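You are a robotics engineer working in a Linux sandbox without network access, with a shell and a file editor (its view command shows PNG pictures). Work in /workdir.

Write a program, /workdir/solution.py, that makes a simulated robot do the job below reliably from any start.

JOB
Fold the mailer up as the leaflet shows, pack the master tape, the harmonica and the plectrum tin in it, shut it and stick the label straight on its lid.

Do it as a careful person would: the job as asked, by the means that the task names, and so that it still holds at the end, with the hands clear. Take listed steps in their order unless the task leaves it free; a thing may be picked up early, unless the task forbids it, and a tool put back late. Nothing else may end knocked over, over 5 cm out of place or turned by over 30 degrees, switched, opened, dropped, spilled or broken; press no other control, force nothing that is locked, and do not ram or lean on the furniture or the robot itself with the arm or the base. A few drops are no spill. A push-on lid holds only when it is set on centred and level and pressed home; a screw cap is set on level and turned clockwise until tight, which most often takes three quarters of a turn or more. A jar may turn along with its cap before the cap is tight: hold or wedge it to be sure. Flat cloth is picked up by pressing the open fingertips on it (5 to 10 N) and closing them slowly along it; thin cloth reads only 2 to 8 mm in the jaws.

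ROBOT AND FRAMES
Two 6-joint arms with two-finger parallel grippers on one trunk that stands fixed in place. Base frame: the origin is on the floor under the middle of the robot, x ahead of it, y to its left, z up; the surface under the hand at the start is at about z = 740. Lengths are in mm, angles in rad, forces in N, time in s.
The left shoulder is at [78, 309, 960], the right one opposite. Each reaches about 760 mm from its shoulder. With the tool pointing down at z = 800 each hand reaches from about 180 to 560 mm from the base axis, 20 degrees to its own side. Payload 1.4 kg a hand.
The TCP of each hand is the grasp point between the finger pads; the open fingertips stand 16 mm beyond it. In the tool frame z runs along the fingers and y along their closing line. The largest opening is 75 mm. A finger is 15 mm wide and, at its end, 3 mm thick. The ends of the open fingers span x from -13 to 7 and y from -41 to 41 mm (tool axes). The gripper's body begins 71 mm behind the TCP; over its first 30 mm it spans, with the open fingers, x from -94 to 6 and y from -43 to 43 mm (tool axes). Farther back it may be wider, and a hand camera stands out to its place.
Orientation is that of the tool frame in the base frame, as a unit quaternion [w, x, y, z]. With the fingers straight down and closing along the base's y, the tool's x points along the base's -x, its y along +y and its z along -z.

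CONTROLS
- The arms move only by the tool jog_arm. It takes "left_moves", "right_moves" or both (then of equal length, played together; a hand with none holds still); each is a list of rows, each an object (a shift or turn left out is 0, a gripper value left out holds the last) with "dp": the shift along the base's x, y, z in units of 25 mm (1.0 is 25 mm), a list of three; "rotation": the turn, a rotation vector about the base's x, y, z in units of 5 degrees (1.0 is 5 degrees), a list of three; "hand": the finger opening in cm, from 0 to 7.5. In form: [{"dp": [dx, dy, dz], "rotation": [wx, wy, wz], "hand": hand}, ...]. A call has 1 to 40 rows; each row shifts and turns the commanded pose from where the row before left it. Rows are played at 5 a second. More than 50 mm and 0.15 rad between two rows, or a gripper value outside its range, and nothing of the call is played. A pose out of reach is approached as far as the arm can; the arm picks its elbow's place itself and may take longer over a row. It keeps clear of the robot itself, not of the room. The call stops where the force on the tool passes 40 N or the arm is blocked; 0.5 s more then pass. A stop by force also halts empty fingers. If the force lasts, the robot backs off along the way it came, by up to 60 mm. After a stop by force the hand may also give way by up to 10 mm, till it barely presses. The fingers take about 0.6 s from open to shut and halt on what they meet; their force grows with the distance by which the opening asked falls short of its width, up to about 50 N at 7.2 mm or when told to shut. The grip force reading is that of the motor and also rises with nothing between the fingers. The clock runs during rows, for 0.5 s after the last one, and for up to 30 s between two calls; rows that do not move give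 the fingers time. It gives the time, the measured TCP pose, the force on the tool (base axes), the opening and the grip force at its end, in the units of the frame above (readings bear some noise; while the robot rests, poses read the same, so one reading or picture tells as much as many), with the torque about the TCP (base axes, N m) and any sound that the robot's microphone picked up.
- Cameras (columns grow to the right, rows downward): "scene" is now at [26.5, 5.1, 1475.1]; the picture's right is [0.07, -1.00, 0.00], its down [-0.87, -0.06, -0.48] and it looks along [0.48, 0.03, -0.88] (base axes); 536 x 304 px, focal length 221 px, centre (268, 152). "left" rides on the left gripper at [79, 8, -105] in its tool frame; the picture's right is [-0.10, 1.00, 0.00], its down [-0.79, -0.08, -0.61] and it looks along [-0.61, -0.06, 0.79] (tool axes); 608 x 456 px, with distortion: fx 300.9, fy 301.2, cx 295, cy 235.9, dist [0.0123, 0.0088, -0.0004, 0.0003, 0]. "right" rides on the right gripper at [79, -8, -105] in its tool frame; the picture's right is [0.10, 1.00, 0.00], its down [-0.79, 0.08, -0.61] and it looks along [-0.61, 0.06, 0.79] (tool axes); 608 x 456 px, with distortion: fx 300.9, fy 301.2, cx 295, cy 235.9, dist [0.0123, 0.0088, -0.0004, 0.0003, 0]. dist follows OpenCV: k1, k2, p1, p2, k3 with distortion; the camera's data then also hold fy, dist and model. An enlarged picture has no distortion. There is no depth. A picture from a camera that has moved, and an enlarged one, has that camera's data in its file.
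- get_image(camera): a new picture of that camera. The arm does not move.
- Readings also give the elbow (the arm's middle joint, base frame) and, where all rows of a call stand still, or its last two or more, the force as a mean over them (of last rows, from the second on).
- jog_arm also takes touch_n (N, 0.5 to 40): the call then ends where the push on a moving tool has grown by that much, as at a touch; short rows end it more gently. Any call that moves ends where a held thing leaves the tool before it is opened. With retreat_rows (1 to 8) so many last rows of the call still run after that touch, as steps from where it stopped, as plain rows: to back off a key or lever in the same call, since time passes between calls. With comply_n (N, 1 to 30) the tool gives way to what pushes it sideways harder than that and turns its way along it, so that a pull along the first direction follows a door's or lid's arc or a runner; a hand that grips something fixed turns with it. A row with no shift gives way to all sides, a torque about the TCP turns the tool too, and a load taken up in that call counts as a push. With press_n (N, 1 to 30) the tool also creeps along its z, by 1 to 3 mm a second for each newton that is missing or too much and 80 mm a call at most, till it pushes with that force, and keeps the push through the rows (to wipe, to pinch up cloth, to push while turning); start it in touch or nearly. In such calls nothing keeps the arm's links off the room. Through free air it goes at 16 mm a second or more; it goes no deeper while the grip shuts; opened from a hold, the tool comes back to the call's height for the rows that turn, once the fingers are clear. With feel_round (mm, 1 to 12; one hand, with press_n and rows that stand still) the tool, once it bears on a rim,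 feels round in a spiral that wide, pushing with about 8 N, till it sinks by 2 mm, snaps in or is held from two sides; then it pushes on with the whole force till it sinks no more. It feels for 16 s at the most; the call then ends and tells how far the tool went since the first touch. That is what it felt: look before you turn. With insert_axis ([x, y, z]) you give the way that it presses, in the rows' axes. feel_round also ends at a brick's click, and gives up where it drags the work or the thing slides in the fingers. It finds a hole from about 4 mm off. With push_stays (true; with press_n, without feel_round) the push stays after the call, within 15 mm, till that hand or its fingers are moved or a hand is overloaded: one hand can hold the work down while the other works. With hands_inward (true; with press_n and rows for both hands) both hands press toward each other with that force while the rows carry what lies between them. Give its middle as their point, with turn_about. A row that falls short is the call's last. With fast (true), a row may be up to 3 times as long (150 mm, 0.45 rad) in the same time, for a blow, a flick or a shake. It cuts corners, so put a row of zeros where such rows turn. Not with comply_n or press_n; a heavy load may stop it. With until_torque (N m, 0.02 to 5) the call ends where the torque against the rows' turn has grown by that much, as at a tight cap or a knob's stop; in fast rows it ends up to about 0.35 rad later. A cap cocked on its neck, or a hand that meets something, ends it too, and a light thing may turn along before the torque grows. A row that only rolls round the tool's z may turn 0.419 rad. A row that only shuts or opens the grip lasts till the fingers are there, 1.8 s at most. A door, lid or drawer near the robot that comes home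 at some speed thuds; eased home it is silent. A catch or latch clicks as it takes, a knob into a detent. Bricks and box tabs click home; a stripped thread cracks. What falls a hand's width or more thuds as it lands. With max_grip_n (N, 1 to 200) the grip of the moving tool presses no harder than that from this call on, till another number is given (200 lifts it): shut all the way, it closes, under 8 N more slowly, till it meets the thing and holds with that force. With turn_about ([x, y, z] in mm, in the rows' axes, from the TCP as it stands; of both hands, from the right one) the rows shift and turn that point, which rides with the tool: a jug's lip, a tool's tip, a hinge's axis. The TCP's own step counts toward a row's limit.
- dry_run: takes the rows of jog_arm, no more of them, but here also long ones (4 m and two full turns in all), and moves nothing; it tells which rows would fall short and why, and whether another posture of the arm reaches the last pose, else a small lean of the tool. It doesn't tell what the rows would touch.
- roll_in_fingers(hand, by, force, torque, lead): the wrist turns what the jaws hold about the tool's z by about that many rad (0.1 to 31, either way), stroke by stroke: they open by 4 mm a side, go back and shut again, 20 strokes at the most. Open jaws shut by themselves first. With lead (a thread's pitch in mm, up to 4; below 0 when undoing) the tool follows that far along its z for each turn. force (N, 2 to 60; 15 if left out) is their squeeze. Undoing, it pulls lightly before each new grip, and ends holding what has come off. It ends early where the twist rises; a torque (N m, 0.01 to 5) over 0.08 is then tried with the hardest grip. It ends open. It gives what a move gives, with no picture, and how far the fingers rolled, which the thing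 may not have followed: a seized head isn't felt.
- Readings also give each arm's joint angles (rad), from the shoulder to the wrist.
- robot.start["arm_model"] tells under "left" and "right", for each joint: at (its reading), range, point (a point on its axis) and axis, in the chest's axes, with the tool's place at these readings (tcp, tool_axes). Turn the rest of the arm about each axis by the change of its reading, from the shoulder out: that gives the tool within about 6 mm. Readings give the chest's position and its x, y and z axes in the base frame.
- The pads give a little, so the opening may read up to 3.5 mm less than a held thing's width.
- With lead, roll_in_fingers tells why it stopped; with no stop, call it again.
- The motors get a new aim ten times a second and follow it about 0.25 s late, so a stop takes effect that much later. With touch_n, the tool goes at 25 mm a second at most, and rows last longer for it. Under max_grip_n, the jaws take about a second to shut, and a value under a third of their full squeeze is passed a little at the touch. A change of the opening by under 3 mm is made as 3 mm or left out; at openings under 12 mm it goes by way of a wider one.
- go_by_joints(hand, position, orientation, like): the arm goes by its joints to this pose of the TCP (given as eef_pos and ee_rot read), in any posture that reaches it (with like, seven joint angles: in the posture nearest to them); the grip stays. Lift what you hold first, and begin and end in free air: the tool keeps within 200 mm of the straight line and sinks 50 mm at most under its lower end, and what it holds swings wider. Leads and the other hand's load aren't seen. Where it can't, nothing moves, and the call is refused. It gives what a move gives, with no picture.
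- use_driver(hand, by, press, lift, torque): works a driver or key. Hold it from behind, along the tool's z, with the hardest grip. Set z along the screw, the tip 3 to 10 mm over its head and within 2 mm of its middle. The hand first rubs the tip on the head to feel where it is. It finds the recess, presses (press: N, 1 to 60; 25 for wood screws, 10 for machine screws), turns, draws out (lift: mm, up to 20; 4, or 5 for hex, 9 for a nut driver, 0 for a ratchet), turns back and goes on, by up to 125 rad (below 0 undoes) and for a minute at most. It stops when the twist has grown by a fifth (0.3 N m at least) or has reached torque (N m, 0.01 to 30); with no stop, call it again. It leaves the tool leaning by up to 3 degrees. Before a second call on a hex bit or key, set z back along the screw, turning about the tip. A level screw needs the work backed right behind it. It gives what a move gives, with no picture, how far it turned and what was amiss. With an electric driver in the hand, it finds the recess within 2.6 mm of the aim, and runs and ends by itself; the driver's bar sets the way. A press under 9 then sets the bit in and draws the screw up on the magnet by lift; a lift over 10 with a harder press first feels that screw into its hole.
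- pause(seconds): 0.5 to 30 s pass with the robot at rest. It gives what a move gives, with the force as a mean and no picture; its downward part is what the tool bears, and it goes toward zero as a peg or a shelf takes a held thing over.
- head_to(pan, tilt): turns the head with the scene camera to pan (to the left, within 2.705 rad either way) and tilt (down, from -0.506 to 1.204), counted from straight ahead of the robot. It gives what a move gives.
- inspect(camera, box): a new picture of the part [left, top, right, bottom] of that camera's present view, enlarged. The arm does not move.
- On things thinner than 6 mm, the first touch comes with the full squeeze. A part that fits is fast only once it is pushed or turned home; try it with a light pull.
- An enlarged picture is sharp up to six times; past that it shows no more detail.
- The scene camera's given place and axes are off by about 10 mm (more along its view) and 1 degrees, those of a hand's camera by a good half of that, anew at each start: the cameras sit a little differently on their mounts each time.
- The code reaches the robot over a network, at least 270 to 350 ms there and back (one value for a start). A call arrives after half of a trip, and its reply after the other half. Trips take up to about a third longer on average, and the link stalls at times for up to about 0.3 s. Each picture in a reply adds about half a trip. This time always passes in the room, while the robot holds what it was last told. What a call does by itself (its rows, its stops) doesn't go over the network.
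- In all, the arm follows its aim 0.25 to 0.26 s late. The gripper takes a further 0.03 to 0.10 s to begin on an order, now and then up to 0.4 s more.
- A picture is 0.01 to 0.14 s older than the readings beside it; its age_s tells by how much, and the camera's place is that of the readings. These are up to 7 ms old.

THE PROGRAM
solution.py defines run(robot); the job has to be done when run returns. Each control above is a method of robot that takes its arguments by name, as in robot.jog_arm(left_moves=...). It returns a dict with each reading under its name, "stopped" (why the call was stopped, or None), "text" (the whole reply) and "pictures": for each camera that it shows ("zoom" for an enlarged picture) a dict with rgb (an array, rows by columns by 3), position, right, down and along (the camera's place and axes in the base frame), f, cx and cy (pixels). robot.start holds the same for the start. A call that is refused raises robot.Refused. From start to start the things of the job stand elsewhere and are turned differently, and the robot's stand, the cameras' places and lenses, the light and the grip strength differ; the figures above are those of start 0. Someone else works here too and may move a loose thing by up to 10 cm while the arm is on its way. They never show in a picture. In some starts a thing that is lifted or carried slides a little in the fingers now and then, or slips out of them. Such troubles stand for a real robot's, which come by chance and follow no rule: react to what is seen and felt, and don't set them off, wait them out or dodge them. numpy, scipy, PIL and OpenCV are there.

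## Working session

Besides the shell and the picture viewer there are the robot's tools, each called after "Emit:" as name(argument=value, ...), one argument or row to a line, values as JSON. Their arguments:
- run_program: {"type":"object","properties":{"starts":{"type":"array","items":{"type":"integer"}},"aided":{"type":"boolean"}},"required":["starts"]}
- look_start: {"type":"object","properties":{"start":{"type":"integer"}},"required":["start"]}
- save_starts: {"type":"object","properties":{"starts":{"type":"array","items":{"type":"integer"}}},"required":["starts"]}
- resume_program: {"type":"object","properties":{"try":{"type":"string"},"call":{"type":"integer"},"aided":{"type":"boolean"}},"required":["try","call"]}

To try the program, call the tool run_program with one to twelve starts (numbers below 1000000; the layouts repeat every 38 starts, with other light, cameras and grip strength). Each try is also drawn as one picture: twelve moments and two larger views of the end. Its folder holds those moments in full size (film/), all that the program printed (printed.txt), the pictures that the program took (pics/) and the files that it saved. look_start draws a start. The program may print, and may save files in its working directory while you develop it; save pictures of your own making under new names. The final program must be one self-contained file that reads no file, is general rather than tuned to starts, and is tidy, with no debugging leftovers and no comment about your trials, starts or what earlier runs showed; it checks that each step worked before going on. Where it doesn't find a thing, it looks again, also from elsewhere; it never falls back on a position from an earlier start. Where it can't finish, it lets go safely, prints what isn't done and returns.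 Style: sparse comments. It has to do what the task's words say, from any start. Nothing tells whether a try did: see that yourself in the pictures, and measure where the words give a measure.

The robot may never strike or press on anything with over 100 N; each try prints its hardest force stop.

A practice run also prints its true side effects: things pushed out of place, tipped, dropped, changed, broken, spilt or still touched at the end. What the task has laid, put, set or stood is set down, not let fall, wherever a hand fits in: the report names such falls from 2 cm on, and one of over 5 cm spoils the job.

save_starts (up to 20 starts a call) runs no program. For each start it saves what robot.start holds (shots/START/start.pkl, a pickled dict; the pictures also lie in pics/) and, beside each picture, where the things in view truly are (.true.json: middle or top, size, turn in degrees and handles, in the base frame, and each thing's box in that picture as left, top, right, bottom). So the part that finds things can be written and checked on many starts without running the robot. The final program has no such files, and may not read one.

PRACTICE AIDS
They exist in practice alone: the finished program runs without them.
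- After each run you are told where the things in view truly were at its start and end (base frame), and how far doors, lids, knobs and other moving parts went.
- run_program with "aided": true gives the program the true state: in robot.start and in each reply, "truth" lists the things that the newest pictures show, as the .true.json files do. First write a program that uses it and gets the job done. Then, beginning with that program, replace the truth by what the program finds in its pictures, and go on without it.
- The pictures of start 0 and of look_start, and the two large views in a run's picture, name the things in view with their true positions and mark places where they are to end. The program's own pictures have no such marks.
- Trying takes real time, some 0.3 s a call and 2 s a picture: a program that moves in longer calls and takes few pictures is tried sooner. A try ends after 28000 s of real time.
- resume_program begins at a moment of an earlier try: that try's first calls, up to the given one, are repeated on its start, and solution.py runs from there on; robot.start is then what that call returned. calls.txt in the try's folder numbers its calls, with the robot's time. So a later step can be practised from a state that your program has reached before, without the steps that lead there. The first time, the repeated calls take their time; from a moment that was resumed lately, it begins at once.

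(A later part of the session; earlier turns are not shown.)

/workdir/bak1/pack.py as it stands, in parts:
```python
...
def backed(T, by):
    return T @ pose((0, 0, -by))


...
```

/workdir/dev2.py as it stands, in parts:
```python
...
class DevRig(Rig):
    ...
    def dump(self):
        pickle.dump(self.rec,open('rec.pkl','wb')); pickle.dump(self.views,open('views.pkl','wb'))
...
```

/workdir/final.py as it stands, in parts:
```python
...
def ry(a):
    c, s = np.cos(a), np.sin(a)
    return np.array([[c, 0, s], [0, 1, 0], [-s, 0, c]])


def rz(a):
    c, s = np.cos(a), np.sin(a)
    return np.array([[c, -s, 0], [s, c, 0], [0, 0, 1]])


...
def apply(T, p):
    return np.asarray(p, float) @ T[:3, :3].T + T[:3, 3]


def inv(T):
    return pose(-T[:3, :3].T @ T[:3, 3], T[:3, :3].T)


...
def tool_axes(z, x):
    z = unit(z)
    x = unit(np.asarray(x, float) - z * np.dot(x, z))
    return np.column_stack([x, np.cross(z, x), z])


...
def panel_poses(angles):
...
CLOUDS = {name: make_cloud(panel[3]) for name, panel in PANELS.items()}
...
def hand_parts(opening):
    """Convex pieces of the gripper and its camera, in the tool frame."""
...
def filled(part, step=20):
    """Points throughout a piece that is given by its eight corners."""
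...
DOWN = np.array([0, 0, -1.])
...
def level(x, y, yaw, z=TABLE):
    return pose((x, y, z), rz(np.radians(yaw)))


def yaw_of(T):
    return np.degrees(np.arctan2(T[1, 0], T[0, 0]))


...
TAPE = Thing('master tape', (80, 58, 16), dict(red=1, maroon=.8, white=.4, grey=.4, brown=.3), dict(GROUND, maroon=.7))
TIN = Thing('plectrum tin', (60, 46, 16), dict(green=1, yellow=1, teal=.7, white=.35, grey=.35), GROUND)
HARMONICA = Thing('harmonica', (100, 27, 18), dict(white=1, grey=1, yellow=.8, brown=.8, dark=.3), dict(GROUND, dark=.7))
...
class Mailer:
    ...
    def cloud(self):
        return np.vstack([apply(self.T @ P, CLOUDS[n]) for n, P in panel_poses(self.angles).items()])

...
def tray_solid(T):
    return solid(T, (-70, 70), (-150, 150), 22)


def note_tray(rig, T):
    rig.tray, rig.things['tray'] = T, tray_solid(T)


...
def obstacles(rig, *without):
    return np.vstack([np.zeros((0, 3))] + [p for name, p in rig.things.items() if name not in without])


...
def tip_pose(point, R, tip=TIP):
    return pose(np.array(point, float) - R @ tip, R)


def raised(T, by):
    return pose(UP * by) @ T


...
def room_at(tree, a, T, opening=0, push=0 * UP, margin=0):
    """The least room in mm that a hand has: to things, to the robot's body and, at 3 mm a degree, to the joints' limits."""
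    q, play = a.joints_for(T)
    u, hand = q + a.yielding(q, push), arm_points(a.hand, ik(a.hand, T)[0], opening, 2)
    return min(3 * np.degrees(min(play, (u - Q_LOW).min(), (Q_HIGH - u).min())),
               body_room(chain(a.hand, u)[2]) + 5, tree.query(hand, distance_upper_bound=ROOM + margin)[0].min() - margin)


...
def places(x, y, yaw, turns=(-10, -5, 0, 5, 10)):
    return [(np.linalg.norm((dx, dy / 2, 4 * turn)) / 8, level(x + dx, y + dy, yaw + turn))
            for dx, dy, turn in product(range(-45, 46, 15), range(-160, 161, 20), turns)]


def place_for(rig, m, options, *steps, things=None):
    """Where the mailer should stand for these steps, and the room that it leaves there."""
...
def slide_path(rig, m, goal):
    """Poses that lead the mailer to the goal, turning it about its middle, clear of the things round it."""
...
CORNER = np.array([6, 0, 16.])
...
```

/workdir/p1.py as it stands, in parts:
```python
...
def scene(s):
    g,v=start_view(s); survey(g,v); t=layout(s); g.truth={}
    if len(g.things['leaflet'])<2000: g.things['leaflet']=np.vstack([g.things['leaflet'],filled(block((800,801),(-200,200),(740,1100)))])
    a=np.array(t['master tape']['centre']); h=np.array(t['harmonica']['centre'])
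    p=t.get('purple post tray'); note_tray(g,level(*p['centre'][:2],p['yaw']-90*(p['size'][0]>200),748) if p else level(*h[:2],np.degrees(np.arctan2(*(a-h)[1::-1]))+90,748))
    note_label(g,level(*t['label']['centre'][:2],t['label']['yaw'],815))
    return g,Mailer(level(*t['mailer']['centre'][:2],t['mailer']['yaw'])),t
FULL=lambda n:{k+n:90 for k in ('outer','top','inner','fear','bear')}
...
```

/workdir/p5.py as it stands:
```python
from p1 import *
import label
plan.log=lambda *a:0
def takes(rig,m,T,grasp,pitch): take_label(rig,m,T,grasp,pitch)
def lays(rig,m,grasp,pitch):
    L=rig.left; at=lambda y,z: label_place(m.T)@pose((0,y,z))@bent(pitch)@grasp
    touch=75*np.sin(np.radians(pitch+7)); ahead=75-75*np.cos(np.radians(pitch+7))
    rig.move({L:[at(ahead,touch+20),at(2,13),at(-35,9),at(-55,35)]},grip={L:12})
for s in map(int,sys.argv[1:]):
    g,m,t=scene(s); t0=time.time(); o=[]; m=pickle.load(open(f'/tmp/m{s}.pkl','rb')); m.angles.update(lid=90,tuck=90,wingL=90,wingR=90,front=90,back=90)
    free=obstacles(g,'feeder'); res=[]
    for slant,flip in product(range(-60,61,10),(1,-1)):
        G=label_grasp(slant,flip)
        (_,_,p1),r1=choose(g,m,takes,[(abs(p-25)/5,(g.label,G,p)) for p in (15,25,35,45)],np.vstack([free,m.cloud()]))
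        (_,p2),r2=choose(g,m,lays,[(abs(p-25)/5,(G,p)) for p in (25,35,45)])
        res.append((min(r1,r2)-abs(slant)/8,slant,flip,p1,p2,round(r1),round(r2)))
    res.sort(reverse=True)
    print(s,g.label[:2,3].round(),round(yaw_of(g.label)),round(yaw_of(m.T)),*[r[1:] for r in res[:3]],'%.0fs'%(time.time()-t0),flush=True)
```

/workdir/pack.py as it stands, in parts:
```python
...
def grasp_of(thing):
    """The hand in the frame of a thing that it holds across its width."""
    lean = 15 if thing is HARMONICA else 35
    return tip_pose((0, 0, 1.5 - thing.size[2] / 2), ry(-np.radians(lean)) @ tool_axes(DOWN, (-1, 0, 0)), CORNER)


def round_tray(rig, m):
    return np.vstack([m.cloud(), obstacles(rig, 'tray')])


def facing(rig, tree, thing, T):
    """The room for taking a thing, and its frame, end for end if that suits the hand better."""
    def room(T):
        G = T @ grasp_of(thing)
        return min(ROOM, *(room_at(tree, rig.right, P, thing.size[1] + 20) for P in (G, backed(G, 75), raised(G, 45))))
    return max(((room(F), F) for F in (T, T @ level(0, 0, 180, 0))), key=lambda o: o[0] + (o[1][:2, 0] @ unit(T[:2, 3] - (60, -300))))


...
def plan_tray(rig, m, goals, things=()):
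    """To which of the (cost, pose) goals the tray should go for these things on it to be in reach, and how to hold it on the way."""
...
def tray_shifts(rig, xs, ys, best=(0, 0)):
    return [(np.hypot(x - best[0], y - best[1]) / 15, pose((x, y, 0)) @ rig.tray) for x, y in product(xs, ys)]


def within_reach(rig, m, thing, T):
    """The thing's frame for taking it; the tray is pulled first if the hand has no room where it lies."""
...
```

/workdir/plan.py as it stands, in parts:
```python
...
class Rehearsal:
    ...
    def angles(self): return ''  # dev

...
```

```bash
cd /workdir && cat rig.py; grep -n "def hand_points" -B22 -A32 arm.py; wc -l p3.py p4.py p5.py; cat p4.py | head -50
```

```text
import re
from arm import *
from scipy.optimize import least_squares
from scipy.spatial import cKDTree

DOWN = np.array([0, 0, -1.])
UP = -DOWN
BODY = np.array([155, 850.])
BULK = np.array([(84, 0, -119, 28), (-41, 0, -54, 80.)])
LEVER = np.array([450, 450, 380, 250, 200, 100.])


class Failed(Exception):
    pass


def log(*a):
    pass


def body_room(T):
    """How far a hand is from where the robot would stop it for its own body."""
    return ((apply(T, BULK[:, :3])[:, ::2] - BODY).max(1) - BULK[:, 3]).min()


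class Rig:
    """Motion and pictures, in a frame in which the table top is level at z = TABLE."""

    def __init__(self, robot):
        self.robot, self.reply = robot, robot.start
        self.left, self.right = self.arms = [Arm(h, robot.start) for h in HANDS]
        self.head = View(robot.start['pictures']['scene'])
        self.head_fix, self.woods, self.things, self.empty = np.eye(4), {}, {}, {}
        self.clicks, self.tray_home, self.label_plan, self.working = 0, None, None, self.right

    def call(self, name, **arguments):
        try:
            reply = getattr(self.robot, name)(**arguments)
        except self.robot.Refused as refusal:
            raise Failed(refusal)
        self.clicks += str(reply.get('heard')).count('click')
        return reply

    def move(self, goals, speed=30, spin=7, grip=None, push=None, rest=0, **options):
        """Lead the arms through lists of true poses, openings and fingertip forces; speed and spin are mm and degrees a row."""
        grip, push = grip or {}, push or {}
        goals = {a: [g] if isinstance(g, np.ndarray) else list(g) for a, g in goals.items()}
        for a in (*grip, *push):
            goals.setdefault(a, [a.aim])
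        forces = {a: np.reshape(push.get(a, a.push), (-1, 3)).astype(float) for a in goals}
        paths, pushes, marks = {a: [] for a in goals}, {a: [] for a in goals}, [0]
        for i in range(max(map(len, goals.values()))):
            legs = {a: (g[min(i, len(g) - 1)], forces[a][min(i, len(forces[a]) - 1)]) for a, g in goals.items()}
            n = int(np.ceil(max(max(*np.array(gap(a.aim, T)) / (speed, spin), np.linalg.norm(F - a.push) / 4, .5)
                                for a, (T, F) in legs.items()) - 1e-6))
            for a, (T, F) in legs.items():
                paths[a] += [between(a.aim, T, (k + 1) / n) for k in range(n)]
                pushes[a] += [a.push + (F - a.push) * (k + 1) / n for k in range(n)]
                a.aim, a.push = T, F
            marks.append(marks[-1] + n)
        openings = {a: np.interp(range(marks[-1] + 1), marks, [a.grip, *g]) if np.ndim(g) else [g] for a, g in grip.items()}
        for a in grip:
            a.grip = openings[a][-1]
        return self.play({a: a.rows(paths[a], pushes[a]) for a in goals}, openings, max(rest, any(map(np.ndim, grip.values()))), **options)

    def play(self, plans, openings, rest=0, **options):
        """Send commanded poses and openings to the robot. After a harmless halt the rest is sent anew."""
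        count, shortfall, jolts = max(map(len, plans.values())), 0, 0
        still = [a for a in self.arms if all(gap(a.command, T)[0] < 1 for T in plans.get(a, ()))]
        steps = [{a: (p[min(i, count - 1)], openings[a][i] if i < len(openings.get(a, ())) else None) for a, p in plans.items()}
                 for i in range(count + rest)]
        widths, places = {}, {a: a.at for a in self.arms if a not in plans}
        while steps:
            rows, marks = {a: [] for a in steps[0]}, []
            for i, step in enumerate(steps):
                n = int(max(max(np.array(gap(a.command, T)) / (49, 8.5)) for a, (T, _) in step.items())) + 1
                if len(marks) + n > 40:
                    break
                for a in rows:
                    T, width = step.get(a, (a.command, None))
                    row = {'dp': ((T[:3, 3] - a.command[:3, 3]) / 25 / n).round(5).tolist(),
                           'rotation': (np.degrees(rotvec(T[:3, :3] @ a.command[:3, :3].T)) / 5 / n).round(5).tolist()}
                    rows[a] += [row if width is None else dict(row, hand=float(np.clip(width, 0, 75)) / 10)] * n
                    a.command = T
                marks += [(i, [a.command for a in self.arms])] * n
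            self.reply = self.call('jog_arm', **{a.hand + '_moves': r for a, r in rows.items()}, **options)
            stopped = self.reply['stopped'] or ''
            short = re.findall(r'(left|right) hand out of reach.*row (\d+):.*short by ([\d.]+) mm', self.reply['text'])
            shortfall += sum(float(mm) + 3 for *_, mm in short)
            ends = [int(row) for row in re.findall(r'in row (\d+)', stopped) + [row for _, row, _ in short]]
            last, commands = marks[min([len(marks), *ends]) - 1]
            for a, T in zip(self.arms, commands):
                a.command = read_pose(self.reply, a.hand) if stopped else T
                a.lost |= bool(stopped or short)
                a.read(self.reply)
            jolt = 'force' in stopped and any(a.hand + ' hand' in stopped and np.linalg.norm(a.felt) < 28 for a in still)
            jolts += jolt
            harmless = not stopped or jolt or 'held thing left' in stopped and not any(len(a.load) for a in self.arms)
            if not harmless or jolts > 2:
                self.give_up(stopped)
            if shortfall > 25:
                self.give_up('a hand could not get to its aim')
            if any(gap(a.at, T)[0] > 20 for a, T in places.items()):
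                self.give_up('the hand that held the mailer has slipped')
            widths.update({a: width for step in steps[:last + 1] for a, (_, width) in step.items() if width is not None})
            steps = steps[last + (not stopped):]
            if stopped:
                steps[0] = {a: (steps[0].get(a, (T,))[0], widths.get(a)) for a, T in zip(self.arms, commands)}

    def give_up(self, reason):
        for a in self.arms:
            a.aim, a.way, a.push = a.at, np.zeros(6), np.zeros(3)
        raise Failed(reason)

    def resync(self, a):
        """In free air: give the arm an absolute aim, so that its commanded pose is known again."""
        T = read_pose(self.reply, a.hand)
        x, y, z, w = Rot.from_matrix(T[:3, :3]).as_quat()
        self.reply = self.call('go_by_joints', hand=a.hand, position=T[:3, 3].tolist(), orientation=[w, x, y, z],
                               like=list(self.reply[a.hand + '_joint angles']))
        a.command, a.lost = T, False
        a.read(self.reply)

    def swing(self, goals, **options):
        """Go straight in joint space."""
        paths = {}
        for a, T in goals.items():
            q0, q1 = ik(a.hand, a.aim)[0], ik(a.hand, T)[0]
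            paths[a] = [chain(a.hand, q0 + (q1 - q0) * t)[2] for t in np.linspace(0, 1, 5)[1:]]
        return self.move(paths, **{'speed': 45, 'spin': 8, **options})

    def travel(self, a, goal, obstacles, opening=None, **options):
        """Go through free air, round the obstacles and the other arm."""
        if a.lost:
            self.resync(a)
        self.working, other = a, self.arms[a is self.left]
        tree = cKDTree(np.vstack([obstacles, arm_points(other.hand, ik(other.hand, other.aim)[0], other.opening)]))
        width = max(a.opening, opening or 0)
        stops = [ik(a.hand, T)[0] for T in (a.aim, goal)]

        def room(q):
            T = chain(a.hand, q)[2]
            p = np.vstack([arm_points(a.hand, q, width), apply(T, a.load)])
            return min(tree.query(p, distance_upper_bound=40)[0].min(), p[:, 2].min() - TABLE,
                       (p[:, ::2] - BODY).max(1).min(), body_room(T) + 12)

        def span(p, q):
            return np.linalg.norm((p - q) * LEVER)
        ends = [(q, room(q)) for q in stops]

        def roomy(q, wanted):
            return room(q) > min(wanted, *(r - 4 + span(q, end) / 8 for end, r in ends))

        @lru_cache(None)
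        def clear(i, j, wanted):
            way = np.linspace(stops[i], stops[j], int(span(stops[i], stops[j]) / 20) + 2)[1:-1]
            return all(roomy(q, wanted) for q in np.roll(way, len(way) // 2, 0))
        dice = np.random.default_rng(0)
        for wanted in (35, 35, 35, 24, 24, 14, 14, 6):
            routes = sorted(((0, i, j, 1) for i in range(len(stops)) for j in range(len(stops))),
                            key=lambda r: sum(span(stops[i], stops[j]) for i, j in zip(r, r[1:])))
            route = next((r for r in routes if all(clear(*sorted(r[k:k + 2]), wanted) for k in (0, 2, 1))), None)
            if route:
                break
            for _ in range(50):
                q = (stops[0] + (stops[1] - stops[0]) * np.clip(dice.uniform(-.3, 1.3), 0, 1)
                     + dice.normal(size=6) * dice.uniform(20, 130) / LEVER.clip(250))
                if min((q - Q_LOW).min(), (Q_HIGH - q).min(), q[2] - .4) > .09 and roomy(q, wanted + 3):
                    stops.append(q)
        else:
            raise Failed('the %s arm found no free way' % a.hand)
        way = [q for i, j in zip(route, route[1:]) if i != j
               for q in np.linspace(stops[i], stops[j], int(span(stops[i], stops[j]) / 80) + 2)[1:]]
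        log('travel', a.hand, route, wanted, len(stops), round(sum(span(stops[i], stops[j]) for i, j in zip(route, route[1:]))), [round(min(r, 99)) for _, r in ends])
        return self.move({a: [chain(a.hand, q)[2] for q in way]}, grip=None if opening is None else {a: opening},
                         **{'speed': 42, 'spin': 8, **options})

    def grip(self, a, opening, rest=3, **options):
        a.grip = opening
        self.play({a: [a.command]}, {a: [opening]}, rest, **options)

    def lead(self, a, steps, brace=None, most=4., stray=22, **options):
        """Go through (pose, expected force) steps, and learn from each miss what force the work really takes. A bracing arm pushes back."""
        extra = np.zeros(3)
        for T, push in steps:
            for _ in range(3):
                self.move({a: T}, push={a: push + extra, **({brace: -push - extra} if brace else {})}, rest=1, **options)
                miss = apply(T, TIP) - apply(a.at, TIP)
                log('lead', miss, extra, self.angles())
                if np.linalg.norm(miss) > stray:
                    raise Failed('the %s hand was held off its way' % a.hand)
                extra = extra + .6 * np.linalg.solve(a.compliance(a.q) + np.eye(3), miss)
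                extra *= most / max(np.linalg.norm(extra), most)
                if np.linalg.norm(miss) < 6:
                    break

    def look(self, camera, box=None):
        if box is None:
            reply = self.call('get_image', camera=camera)
        else:
            reply = self.call('inspect', camera=camera, box=[float(b) for b in box])
        view = View(next(iter(reply['pictures'].values())))
        if camera == 'scene':
            view.T = view.T @ self.head_fix
        else:
            a = self.arms[HANDS.index(camera)]
            view.T = a.at @ a.lens()
        hidden = np.zeros(view.size[::-1], np.uint8)
        parts = [block((100, 168), (-350, 350), (TABLE, 855))] * (camera == 'scene')
        for a in self.arms:
            hand = [apply(a.at, p) for p in hand_parts(a.opening)]
            parts += hand[:-3] if a.hand == camera else hand + a.links()
        for p in parts:
            if apply(inv(view.T), p)[:, 2].min() > 5:
                cv2.fillConvexPoly(hidden, cv2.convexHull(view.project(p).clip(-5e3, 5e3).astype(np.int32)), 1)
        view.hidden = cv2.dilate(hidden, np.ones((9, 9), np.uint8))
        if camera not in self.woods:
            self.woods[camera] = view.wood_tint(grid((360, -450), (760, 450), 8, TABLE))
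        view.wood = self.woods[camera]
        return view

    def turn_head(self, pan, tilt):
        self.call('head_to', pan=pan, tilt=tilt)
        self.head = self.look('scene')
        return self.head

    def zoom(self, points, margin=10):
        """An enlarged picture from the head that holds these points."""
        uv = self.head.project(np.array(points))
        lo, hi = uv.min(0) - margin, uv.max(0) + margin
        return self.look('scene', [*np.maximum(lo, 0), *np.minimum(hi, self.head.size)])


def grid(lo, hi, step, z):
    X, Y = np.meshgrid(np.arange(lo[0], hi[0], step), np.arange(lo[1], hi[1], step))
    return np.stack([X, Y, np.full(X.shape, z)], -1)


def level(x, y, yaw, z=TABLE):
    return pose((x, y, z), rz(np.radians(yaw)))


def yaw_of(T):
    return np.degrees(np.arctan2(T[1, 0], T[0, 0]))


def wrap(angle, period=360):
    return (angle + period / 2) % period - period / 2


def park_pose(a):
    return pose((250, 420 * a.side, 1000), tool_axes(DOWN, (-1, 0, 0)))
24-
25-def hand_parts(opening):
26-    """Convex pieces of the gripper and its camera, in the tool frame."""
27-    parts = []
28-    for s in (-1, 1):
29-        cuts = [block((x, 6), (s * opening / 2, s * (opening / 2 + t)), (z,)) for z, x, t in FINGER]
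30-        parts += [np.vstack(pair) for pair in zip(cuts, cuts[1:])]
31-    return parts + [block((-94, 6), (-44, 44), (-66, -86)), block((-73, -15), (-29, 29), (-86, -140)),
32-                    block((-94, -70), (-16, 16), (-86, -104)), block((-20, 70), (-12, 12), (-113, -123)),
33-                    block((66, 98), (-22, 22), (-102, -134))]
34-
35-
36-def filled(part, step=20):
37-    """Points throughout a piece that is given by its eight corners."""
38-    p = part.reshape(2, 2, 2, 3)
39-    for axis in range(3):
40-        a, b = np.moveaxis(p, axis, 0)
41-        p = np.moveaxis(np.linspace(a, b, int(np.abs(b - a).max() / step) + 2), 0, axis)
42-    return p.reshape(-1, 3)
43-
44-
45-@lru_cache(None)
46:def hand_points(opening):
47-    return np.vstack([filled(p) for p in hand_parts(opening)])
48-
49-
50-def arm_links(hand, q):
51-    """From the wrist's motor back to the shoulder: the ends of each link and its radius."""
52-    p, axes, T = chain(hand, q)
53-    ahead = axes[4] * SIDE[hand]
54-    return ((p[4] + 42 * ahead, p[4] + 62 * ahead, 37), (apply(T, (-44, 0, -140)), p[4], 33),
55-            (p[4], p[3], 38), (p[3], p[2], 42), (p[2], p[1], 45))
56-
57-
58-def arm_points(hand, q, opening, links=5):
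59-    balls = [np.linspace(a, b, int(np.linalg.norm(b - a) / 35) + 2)[:, None] + r * BALL for a, b, r in arm_links(hand, q)[:links]]
60-    return np.vstack([apply(chain(hand, q)[2], hand_points(round(opening)))] + [p.reshape(-1, 3) for p in balls])
61-
62-
63-def gravity_torque(points, axes, T):
64-    masses = ((1, (points[1] + points[2]) / 2, 1.4), (2, (points[2] + points[3]) / 2, 1.), (3, points[4], .45),
65-              (4, points[5], .4), (5, apply(T, (-30, 0, -100)), .8))
66-    out = np.zeros(6)
67-    for last, c, m in masses:
68-        d = c - points[:last + 1]
69-        out[:last + 1] += .00981 * m * (d[:, 0] * axes[:last + 1, 1] - d[:, 1] * axes[:last + 1, 0])
70-    return out
71-
72-
73-def between(A, B, t):
74-    return pose(A[:3, 3] + t * (B[:3, 3] - A[:3, 3]), turn(t * rotvec(B[:3, :3] @ A[:3, :3].T)) @ A[:3, :3])
75-
76-
77-def gap(A, B):
78-    return np.linalg.norm(A[:3, 3] - B[:3, 3]), np.degrees(np.linalg.norm(rotvec(A[:3, :3] @ B[:3, :3].T)))
  23 p3.py
  13 p4.py
  18 p5.py
  54 total
from p1 import *
import pack
plan.log=lambda *a:0
for s in map(int,sys.argv[1:]):
    g,m,t=scene(s); t0=time.time(); o=[]; m=pickle.load(open(f'/tmp/m{s}.pkl','rb')); home=g.tray
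    things=[(th,level(*t[th.name]['centre'][:2],t[th.name]['yaw'],752)) for th in (TAPE,HARMONICA,TIN) if th.name in t]
    for i in range(len(things)):
        th,T=things[i]; r,T=facing(g,cKDTree(round_tray(g,m)),th,T); o.append(f'r{r:.0f}')
        if r<12:
            (grasp,goal),r=plan_tray(g,m,[pose((dx,dy,0))@g.tray for dx,dy in product(range(-180,121,20),range(-90,91,30))],things[i:i+1])
            o[-1]+=f' -> {(goal-g.tray)[:2,3].round()} r{r:.0f}'; things=[(a,goal@inv(g.tray)@b) for a,b in things]; note_tray(g,goal)
    if gap(home,g.tray)[0]>0: o.append('back r%.0f'%plan_tray(g,m,[home])[1])
    print(s,' | '.join(o),'%.0fs'%(time.time()-t0),flush=True)
```

```bash
cd /workdir && cat p3.py p5.py; grep -n "def cloud" -A16 model.py; cat c3.py | head -40; ls /tmp/m*.pkl | wc -l; nproc; grep -n "def obstacles" -B2 -A28 room.py; grep -n "def locate" -A45 cal.py
```

```text
from p1 import *
import pack
plan.log=lambda *a:0
def aside(g,m,o):
    pl,room=plan_tray(g,m,tray_shifts(g,range(-90,61,30),range(-130,-69,20),(0,-130))); o.append(f'ASIDE{(pl[1]-g.tray)[:2,3].round()} r{room:.0f}')
    g.tray_home=g.tray; note_tray(g,pl[1])
for s in map(int,sys.argv[1:]):
    g,m,t=scene(s); t0=time.time(); o=[]
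    def stage(opts,*steps):
        T,r=place_for(g,m,opts,*steps); tray=cKDTree(g.things['tray']); ps=min(tray.query(Mailer(P,m.angles).cloud())[0].min() for P in slide_path(g,m,T))
        if min(r,ps+4)<=14 and g.tray_home is None:
            o.append(f'(r{r:.0f} p{ps:.0f})'); aside(g,m,o); T,r=place_for(g,m,opts,*steps)
        tree=cKDTree(obstacles(g)); ps=min(tree.query(Mailer(P,m.angles).cloud())[0].min() for P in slide_path(g,m,T))
        o.append(f'{T[0,3]:.0f},{T[1,3]:.0f},{yaw_of(T):.0f} r{r:.0f}'+(f' p{ps:.0f}' if ps<15 else '')); m.T=T
    stage(places(408,71,179),fold_back_wall)
    m.angles=dict(back=82); stage(places(408,31,179),fold_front_wall)
    m.angles=dict(back=67,front=82); stage(places(430,-3,-91),right_work)
    m.angles=dict(back=87,front=87,**FULL('R')); stage(places(420,-75,-92),left_work)
    m.angles.update(FULL('L'))
    things=np.vstack([obstacles(g),tray_solid(g.tray if g.tray_home is None else g.tray_home)])
    m.T,r=place_for(g,m,places(433,-93,-92),fold_right_flaps,fold_loose_wing,shut_mailer,things=things); T=m.T; o.append(f'{T[0,3]:.0f},{T[1,3]:.0f},{yaw_of(T):.0f} r{r:.0f}')
    m.angles.update(lid=90,tuck=90,wingL=90,wingR=90); label.log=lambda *a:o.append(f'label r{a[4]:.0f}') if a[0]=='label plan' else 0; plan_label(g,m)
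    print(s,' | '.join(o),'%.0fs'%(time.time()-t0),flush=True)
from p1 import *
import label
plan.log=lambda *a:0
def takes(rig,m,T,grasp,pitch): take_label(rig,m,T,grasp,pitch)
def lays(rig,m,grasp,pitch):
    L=rig.left; at=lambda y,z: label_place(m.T)@pose((0,y,z))@bent(pitch)@grasp
    touch=75*np.sin(np.radians(pitch+7)); ahead=75-75*np.cos(np.radians(pitch+7))
    rig.move({L:[at(ahead,touch+20),at(2,13),at(-35,9),at(-55,35)]},grip={L:12})
for s in map(int,sys.argv[1:]):
    g,m,t=scene(s); t0=time.time(); o=[]; m=pickle.load(open(f'/tmp/m{s}.pkl','rb')); m.angles.update(lid=90,tuck=90,wingL=90,wingR=90,front=90,back=90)
    free=obstacles(g,'feeder'); res=[]
    for slant,flip in product(range(-60,61,10),(1,-1)):
        G=label_grasp(slant,flip)
        (_,_,p1),r1=choose(g,m,takes,[(abs(p-25)/5,(g.label,G,p)) for p in (15,25,35,45)],np.vstack([free,m.cloud()]))
        (_,p2),r2=choose(g,m,lays,[(abs(p-25)/5,(G,p)) for p in (25,35,45)])
        res.append((min(r1,r2)-abs(slant)/8,slant,flip,p1,p2,round(r1),round(r2)))
    res.sort(reverse=True)
    print(s,g.label[:2,3].round(),round(yaw_of(g.label)),round(yaw_of(m.T)),*[r[1:] for r in res[:3]],'%.0fs'%(time.time()-t0),flush=True)
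from layouts import *
from see import *
class FakeRobot:
    def __init__(s,st): s.start=st
    def get_image(s,camera): return {'pictures':{camera:s.start['pictures'][camera]}}
def start_view(s):
    st=pickle.load(open(f'shots/{s}/start.pkl','rb')); g=Rig(FakeRobot(st)); return g,g.look('scene')
def largest(mask,size):
    mask=cv2.morphologyEx(mask.astype('u1'),cv2.MORPH_OPEN,np.ones((size,size)))
    n,parts,stats,_=cv2.connectedComponentsWithStats(mask)
    return (parts==1+stats[1:,4].argmax()) if n>1 else mask>0
if __name__=='__main__':
  tiles=[]
  for s in range(0,38,2):
    g,v=start_view(s); P=grid((50,-1000),(1300,1000),10,TABLE); uv=v.project(P); ins=v.inside(uv)
    tint=v.tint-v.wood
    wood=(np.abs(tint[...,0])<.14)&(np.abs(tint[...,1])<.035)&(tint[...,2]>-.45)
    W=(v.sample(wood.astype('f4'),uv)>.5)&ins
    Wh=(v.sample(v.weighed(white=1),uv)>.5)&ins
    im=cv2.remap(v.rgb,uv[...,0].astype('f4'),uv[...,1].astype('f4'),cv2.INTER_LINEAR)
    o=im.copy(); o[W]=(255,255,0); o[Wh]=(255,0,0)
    tiles.append(np.vstack([x.transpose(1,0,2)[::-1,::-1] for x in (im,o)]))
  tiles+=[tiles[0]*0]
  cv2.imwrite('view/a.png',cv2.resize(np.vstack([np.hstack(tiles[i:i+7]) for i in (0,7)]),None,fx=1.3,fy=1.3)[...,::-1])
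38
2
105-
106-
107:def obstacles(rig, *without):
108-    return np.vstack([np.zeros((0, 3))] + [p for name, p in rig.things.items() if name not in without])
130:def locate(rig, m, free=None, slop=(8, 8, 3), hands=HANDS, rivals=(), least=.5):
131-    """Fit the mailer's place and the angles of the free panels, which may also stand as in the rivals. Returns how far it was off."""
132-    for reach, turn in ((0, 0), (150, 60), (300, 180)):
133-        start = Mailer(m.T, m.angles)
134-        if reach:
135-            seek(rig.look('scene'), start, reach, turn)
136-        seen, share = sight_mailer(rig, [Mailer(start.T, {**m.angles, **r}) for r in ({}, *rivals)], free or {}, slop, hands)
137-        if share > (.5 if reach else least):
138-            moved = seen.distance(m.T)
139-            m.T, m.angles = seen.T, seen.angles
140-            log('   truth', rig.truth.get('mailer', {}).get('centre'), rig.truth.get('mailer', {}).get('yaw'), rig.angles())
141-            return moved
142-    raise Failed('the mailer could not be made out')
143-
144-
145-def gauge(rig, m, *names):
146-    """Find the angles of these panels at which the mailer's silhouette matches the teal in new pictures best."""
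147-    def mismatch(name, angle):
148-        return sum(np.sum((silhouette(v, m.T, {**m.angles, name: angle}) != v.teal) & (v.hidden == 0)) for v in views)
149-    views = [rig.zoom(np.vstack([m.points(), Mailer(m.T, {**m.angles, **dict.fromkeys(names, 0)}).points()])), *map(rig.look, HANDS)]
150-    for name in names:
151-        m.angles[name] = min(range(0, 101, 4), key=lambda angle: mismatch(name, angle))
152-    log('gauge', {n: m.angles[n] for n in names}, rig.angles())
153-
154-
155-def confirm(rig, m):
156-    """With the hands poised over it, the mailer has to be where it was."""
157-    if not isinstance(rig, Rehearsal):
158-        seen, share = sight_mailer(rig, [Mailer(m.T, m.angles)], {}, (8, 8, 3), HANDS)
159-        if share < .35 or seen.distance(m.T) > 18:
160-            raise Failed('the mailer is no longer where it was')
161-
162-
163-def slide(rig, m, end, poses):
164-    for a, p in poses.items():
165-        go(rig, m, a, raised(p[0], 70), 0, rest=1)
166-    confirm(rig, m)
167-    drag(rig, poses)
168-    m.T = end
169-    stand_by(rig, m, *poses)
170-    locate(rig, m, slop=(20, 20, 8))
171-
172-
173-def slide_blank(rig, m, goal):
174-    slide(rig, m, *press_spots(rig, m, slide_path(rig, m, goal)))
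175-
```

```bash
cd /workdir && grep -n "def cloud" -A12 *.py | head -30; cat > p6.py <<'E'
from p1 import *
import pack
plan.log=lambda *a:0
for s in map(int,sys.argv[1:]):
    g,m,t=scene(s); o=[]
    def stage(opts,*steps):
        T,r=place_for(g,m,opts,*steps); tray=cKDTree(g.things['tray']); ps=min(tray.query(Mailer(P,m.angles).cloud())[0].min() for P in slide_path(g,m,T))
        if min(r,ps+4)<=14 and g.tray_home is None:
            pl,room=plan_tray(g,m,tray_shifts(g,range(-90,61,30),range(-130,-69,20),(0,-130))); g.tray_home=g.tray; note_tray(g,pl[1]); T,r=place_for(g,m,opts,*steps)
        m.T=T
    home=g.tray
    stage(places(408,71,179),fold_back_wall)
    m.angles=dict(back=82); stage(places(408,31,179),fold_front_wall)
    m.angles=dict(back=67,front=82); stage(places(430,-3,-91),right_work)
    m.angles=dict(back=87,front=87,**FULL('R')); stage(places(420,-75,-92),left_work)
    m.angles.update(FULL('L'))
    things=np.vstack([obstacles(g),tray_solid(g.tray if g.tray_home is None else g.tray_home)])
    m.T,r=place_for(g,m,places(433,-93,-92),fold_right_flaps,fold_loose_wing,shut_mailer,things=things)
    items={th.name:g.tray@inv(home)@level(*t[th.name]['centre'][:2],t[th.name]['yaw'],752) for th in (TAPE,HARMONICA,TIN) if th.name in t}
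    pickle.dump((m.T,m.angles,g.tray,g.tray_home,items),open(f'/tmp/pk{s}.pkl','wb'))
    print(s,m.T[:2,3].round(),round(yaw_of(m.T)),g.tray_home is not None,flush=True)
E
(time python3 p6.py 14 $(seq 0 2 12) $(seq 16 2 36)) > o1.txt 2>&1 &
(time python3 p6.py $(seq 1 2 37)) > o2.txt 2>&1 &
sleep 200; cat o1.txt o2.txt
```

```text
final.py:841:    def cloud(self):
final.py-842-        return np.vstack([apply(self.T @ P, CLOUDS[n]) for n, P in panel_poses(self.angles).items()])
final.py-843-
final.py-844-    def distance(self, T):
final.py-845-        return np.linalg.norm(self.points() - Mailer(T, self.angles).points(), axis=1).max()
final.py-846-
final.py-847-
final.py-848-def teal_score(view):
final.py-849-    return (2 * view.teal.astype('f4') - 1) * (view.hidden == 0)
final.py-850-
final.py-851-
final.py-852-def seek(view, m, reach, turn):
final.py-853-    """Coarse search for the mailer in its present shape; returns the share of it that shows teal."""
--
room.py:17:    def cloud(self):
room.py-18-        return np.vstack([apply(self.T @ P, CLOUDS[n]) for n, P in panel_poses(self.angles).items()])
room.py-19-
room.py-20-    def distance(self, T):
room.py-21-        return np.linalg.norm(self.points() - Mailer(T, self.angles).points(), axis=1).max()
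room.py-22-
room.py-23-
room.py-24-def teal_score(view):
room.py-25-    return (2 * view.teal.astype('f4') - 1) * (view.hidden == 0)
room.py-26-
room.py-27-
room.py-28-def seek(view, m, reach, turn):
room.py-29-    """Coarse search for the mailer in its present shape; returns the share of it that shows teal."""
--
solution.py:841:    def cloud(self):
solution.py-842-        return np.vstack([apply(self.T @ P, CLOUDS[n]) for n, P in panel_poses(self.angles).items()])
14 [418. -13.] -92 False
0 [418. -53.] -97 False
2 [418. -53.] -97 False
4 [418. -53.] -97 False
6 [418. -53.] -97 False
8 [418. -53.] -97 True
10 [418. -53.] -97 False
12 [418. -53.] -97 False
16 [418. -53.] -97 False
18 [418. -53.] -97 True
20 [418. -53.] -97 False
22 [418. -53.] -97 False
24 [418. -53.] -97 False
26 [418. -53.] -97 False
28 [403.  27.] -92 True
30 [418. -53.] -97 True
32 [403. -73.] -97 False
34 [418. -53.] -97 True
36 [418. -53.] -97 False

real	2m31.819s
user	2m29.368s
sys	0m0.407s
1 [418. -53.] -97 False
3 [418. -13.] -92 False
5 [418. -53.] -97 False
7 [418. -33.] -92 False
9 [418. -53.] -97 False
11 [418. -53.] -97 True
13 [418. -53.] -97 True
15 [418. -53.] -97 False
17 [418. -53.] -97 True
19 [418. -53.] -97 False
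21 [418. -53.] -97 False
23 [418. -53.] -97 False
25 [403. -73.] -97 False
27 [418. -53.] -97 False
29 [418. -53.] -97 False
31 [418. -33.] -92 True
33 [403. -73.] -97 False
35 [418. -53.] -97 False
37 [418. -53.] -97 False

real	2m49.974s
user	2m48.072s
sys	0m0.374s
```

```bash
cd /workdir && sed -n 1,21p room.py; cat > p7.py <<'E'
from p1 import *
import pack
plan.log=lambda *a:0
def fine_hand(o): return np.vstack([filled(p,5) for p in hand_parts(o)])
from functools import lru_cache
fine_hand=lru_cache(None)(fine_hand)
def fine_cloud(m):
    out=[]
    for n,P in panel_poses(m.angles).items():
        c=CLOUDS[n]; a=np.random.default_rng(0).integers(len(c),size=(4000,2)); w=np.random.default_rng(1).uniform(size=(4000,1))
        out.append(apply(m.T@P,np.vstack([c,c[a[:,0]]*w+c[a[:,1]]*(1-w)])))
    return np.vstack(out)
def true_room(m,thing,T):
    tree=cKDTree(fine_cloud(m)); G=T@grasp_of(thing); w=min(75,thing.size[1]+26)
    ps=[(backed(G,b),75 if b>44 else w) for b in range(0,76,5)]+[(raised(G,z),thing.size[1]) for z in range(0,46,5)]
    return min(tree.query(apply(P,fine_hand(o)),distance_upper_bound=40)[0].min() for P,o in ps).clip(0,40)
if __name__=='__main__':
  for s in map(int,sys.argv[1:]):
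    g,m,t=scene(s); t0=time.time(); o=[]; m.T,m.angles,tray,g.tray_home,items=pickle.load(open(f'/tmp/pk{s}.pkl','rb')); note_tray(g,tray)
    for th in (TAPE,HARMONICA,TIN):
        if th.name not in items: o.append('-'); continue
        pulls=[]
        def fake_pull(rig,m,grasp,goal):
            if isinstance(rig,Rehearsal): return real(rig,m,grasp,goal)
            pulls.append((goal-g.tray)[:2,3].round()); items.update({k:goal@inv(g.tray)@v for k,v in items.items()})
            if g.tray_home is None: g.tray_home=g.tray
            note_tray(g,goal)
        real=globals().setdefault('REAL',pack.pull_tray); pack.pull_tray=fake_pull
        r=facing(g,cKDTree(round_tray(g,m)),th,items[th.name])[0]
        T=within_reach(g,m,th,items[th.name]); r2=facing(g,cKDTree(round_tray(g,m)),th,T)[0]
        o.append(f'r{r:.0f}'+(f' {pulls[0]} r{r2:.0f}' if pulls else '')+f' true {true_room(m,th,T):.0f}')
    if g.tray_home is not None: o.append('back r%.0f'%plan_tray(g,m,[(0,g.tray_home)])[1])
    print(s,' | '.join(o),'%.0fs'%(time.time()-t0),flush=True)
E
python3 p7.py $(seq 0 2 36) > o1.txt 2>&1 & python3 p7.py $(seq 1 2 37) > o2.txt 2>&1; wait; sort -n o1.txt o2.txt
```

```text
from see import *

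MIDDLE = np.array([450., 0])


class Mailer:
    def __init__(self, T, angles=()):
        self.T, self.angles, self.contents, self.latched, self.doubts = T, dict(angles), [], [], []
        self.clicks = 0

    def outlines(self):
        return [apply(self.T @ P, [(x, y, 0) for x, y in PANELS[n][3]]) for n, P in panel_poses(self.angles).items()]

    def points(self):
        return np.vstack(self.outlines())

    def cloud(self):
        return np.vstack([apply(self.T @ P, CLOUDS[n]) for n, P in panel_poses(self.angles).items()])

    def distance(self, T):
        return np.linalg.norm(self.points() - Mailer(T, self.angles).points(), axis=1).max()
0 r25 true 32 | r25 true 39 | r4 [ 20. -30.] r25 true 26 | back r25 1s
1 r25 true 40 | r25 true 40 | r-17 [-20.  30.] r25 true 40 | back r25 1s
2 r25 true 40 | r25 true 34 | r25 true 40 0s
3 r1 [60.  0.] r25 true 31 | r25 true 40 | r25 true 40 | back r25 3s
4 r25 true 40 | r25 true 40 | r12 true 11 1s
5 r25 true 40 | r25 true 40 | r25 true 36 0s
6 r25 true 40 | r25 true 40 | r1 [40.  0.] r25 true 40 | back r25 1s
7 r24 true 24 | r23 true 23 | r25 true 40 1s
8 r-132 [-140.   90.] r15 true 40 | r25 true 40 | r25 true 40 | back r25 5s
9 r25 true 30 | r25 true 40 | r22 true 40 0s
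10 r25 true 40 | r25 true 40 | r25 true 40 0s
11 r25 true 40 | r25 true 40 | r25 true 40 | back r25 0s
12 r-176 [-120.  -30.] r25 true 40 | r25 true 40 | r25 true 40 | back r25 4s
13 r25 true 40 | r25 true 40 | r25 true 40 | back r25 0s
14 r1 true 0 | r25 true 40 | r13 true 40 6s
15 r25 true 40 | r25 true 40 | r25 true 40 0s
16 r25 true 40 | r25 true 36 | r25 true 33 0s
17 r25 true 28 | r25 true 40 | r25 true 40 | back r25 0s
18 r25 true 40 | r25 true 40 | r25 true 40 | back r25 0s
19 r25 true 40 | r25 true 26 | r25 true 40 1s
20 r2 [ 20. -30.] r25 true 30 | r25 true 40 | r25 true 40 | back r25 1s
21 r16 true 40 | r25 true 40 | r24 true 36 1s
22 r-100 [-80.   0.] r25 true 40 | r25 true 40 | r25 true 40 | back r25 2s
23 r25 true 35 | r25 true 40 | r25 true 40 0s
24 r25 true 40 | r25 true 35 | r2 [60.  0.] r25 true 35 | back r25 1s
25 r19 true 19 | r25 true 40 | r-12 [-20.   0.] r25 true 40 | back r25 0s
26 r25 true 25 | r25 true 26 | - 1s
27 r25 true 40 | r25 true 40 | r25 true 40 1s
28 r-11 [80.  0.] r25 true 40 | r25 true 40 | r25 true 40 | back r25 2s
29 r-33 [-40.  30.] r25 true 40 | r25 true 40 | r25 true 40 | back r25 1s
30 r25 true 40 | r25 true 40 | r25 true 40 | back r25 0s
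31 r25 true 40 | r25 true 40 | r25 true 40 | back r25 0s
32 r25 true 28 | r25 true 40 | r25 true 40 0s
33 r-99 [-60.  60.] r25 true 40 | r25 true 40 | r25 true 40 | back r25 2s
34 r25 true 40 | r25 true 40 | r25 true 40 | back r25 0s
35 r25 true 40 | r25 true 40 | r25 true 40 0s
36 r25 true 33 | r25 true 40 | r14 true 14 1s
37 r25 true 40 | r25 true 40 | r25 true 40 0s
```

```bash
cd /workdir && cat > p8.py <<'E'
from p7 import *
s=14
g,m,t=scene(s); m.T,m.angles,tray,g.tray_home,items=pickle.load(open(f'/tmp/pk{s}.pkl','rb')); note_tray(g,tray)
print(tray[:3,3],yaw_of(tray),{k:(v[:2,3].round(),round(yaw_of(v))) for k,v in items.items()})
tree=cKDTree(round_tray(g,m))
def r(grasp):
    P=tray@grasp
    return [round(room_at(tree,g.right,Q,22)) for Q in (backed(P,50),P)]
for end,turn,lean in product((-1,1),(0,np.pi),(0,25)):
    G=tip_pose((0,147.5*end,-2.5),rz(turn)@ry(-np.radians(lean))@tool_axes(DOWN,(-1,0,0)),CORNER); print('end',end,round(turn),lean,(tray@G)[:2,3].round(),r(G))
for side,y,turn,lean in product((-1,1),(-110,0,110),(np.pi/2,-np.pi/2),(0,25)):
    G=tip_pose((67.5*side,y,-2.5),rz(turn)@ry(-np.radians(lean))@tool_axes(DOWN,(-1,0,0)),CORNER); print('side',side,y,round(turn),lean,(tray@G)[:2,3].round(),r(G))
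E
python3 p8.py; grep -l . runs/*_start14/log.txt runs/*_start52/log.txt runs/*_start90/log.txt runs/*_start128/log.txt 2>/dev/null; grep -h "reach\|^.*tray \[" runs/087_start128/log.txt | head; grep -n "def tray_solid" -A14 room.py
```

```text
[ 353. -252.  748.] 110.69545073406329 {'master tape': (array([ 443., -218.]), 114), 'harmonica': (array([ 353., -252.]), 107), 'plectrum tin': (array([ 272., -283.]), 117)}
end -1 0 0 [ 489. -194.] [2, 3]
end -1 0 25 [ 491. -201.] [15, 4]
end -1 3 0 [ 493. -205.] [9, 1]
end -1 3 25 [ 491. -199.] [3, 2]
end 1 0 0 [ 213. -299.] [-29, -29]
end 1 0 25 [ 215. -305.] [-38, -20]
end 1 3 0 [ 217. -310.] [4, 4]
end 1 3 25 [ 215. -303.] [-15, -8]
side -1 -110 2 0 [ 474. -278.] [-127, -127]
side -1 -110 2 25 [ 481. -276.] [-144, -142]
side -1 -110 -2 0 [ 485. -274.] [85, 109]
side -1 -110 -2 25 [ 479. -277.] [166, 186]
side -1 0 2 0 [ 371. -317.] [-103, -103]
side -1 0 2 25 [ 378. -315.] [-131, -128]
side -1 0 -2 0 [ 382. -313.] [128, 128]
side -1 0 -2 25 [ 376. -316.] [63, 83]
side -1 110 2 0 [ 268. -356.] [-54, -54]
side -1 110 2 25 [ 275. -354.] [-108, -101]
side -1 110 -2 0 [ 280. -352.] [58, 25]
side -1 110 -2 25 [ 273. -354.] [8, -21]
side 1 -110 2 0 [ 426. -152.] [-182, -182]
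side 1 -110 2 25 [ 433. -150.] [-183, -183]
side 1 -110 -2 0 [ 438. -148.] [1, 1]
side 1 -110 -2 25 [ 431. -150.] [8, 3]
side 1 0 2 0 [ 324. -191.] [-180, -180]
side 1 0 2 25 [ 330. -188.] [-182, -182]
side 1 0 -2 0 [ 335. -187.] [80, 21]
side 1 0 -2 25 [ 328. -189.] [15, 35]
side 1 110 2 0 [ 221. -230.] [-174, -174]
side 1 110 2 25 [ 227. -227.] [-180, -180]
side 1 110 -2 0 [ 232. -226.] [43, 8]
side 1 110 -2 25 [ 225. -228.] [-8, -38]
runs/055_start14/log.txt
runs/074_start14/log.txt
runs/076_start14/log.txt
runs/078_start14/log.txt
runs/080_start14/log.txt
runs/087_start128/log.txt
spot tray [ 365.1 -246.5  748. ] 112.38 0.73 0.98
spot tray [ 365.1 -246.6  748. ] 112.54 0.7 0.96
reach master tape 1.26
tray [40. 30.] 7.57
spot tray [ 397.6 -221.4  748. ] 112.03 0.84 0.95
reach harmonica 25
spot tray [ 397.9 -221.3  748. ] 112.08 0.91 0.93
reach plectrum tin 25
spot tray [ 397.8 -221.4  748. ] 112.06 0.96 0.93
spot tray [ 368.9 -245.1  748. ] 112.48 0.95 0.93
94:def tray_solid(T):
95-    return solid(T, (-70, 70), (-150, 150), 22)
96-
97-
98-def note_tray(rig, T):
99-    rig.tray, rig.things['tray'] = T, tray_solid(T)
100-
101-
102-def note_label(rig, T):
103-    rig.label = T if T[0, 1] > 0 else T @ level(0, 0, 180, 0)
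104-    rig.things['feeder'] = np.vstack([solid(rig.label, (-60, 60), (-20, 98), 75), apply(rig.label, filled(corners(LABEL), 10))])
105-
106-
107-def obstacles(rig, *without):
108-    return np.vstack([np.zeros((0, 3))] + [p for name, p in rig.things.items() if name not in without])
```

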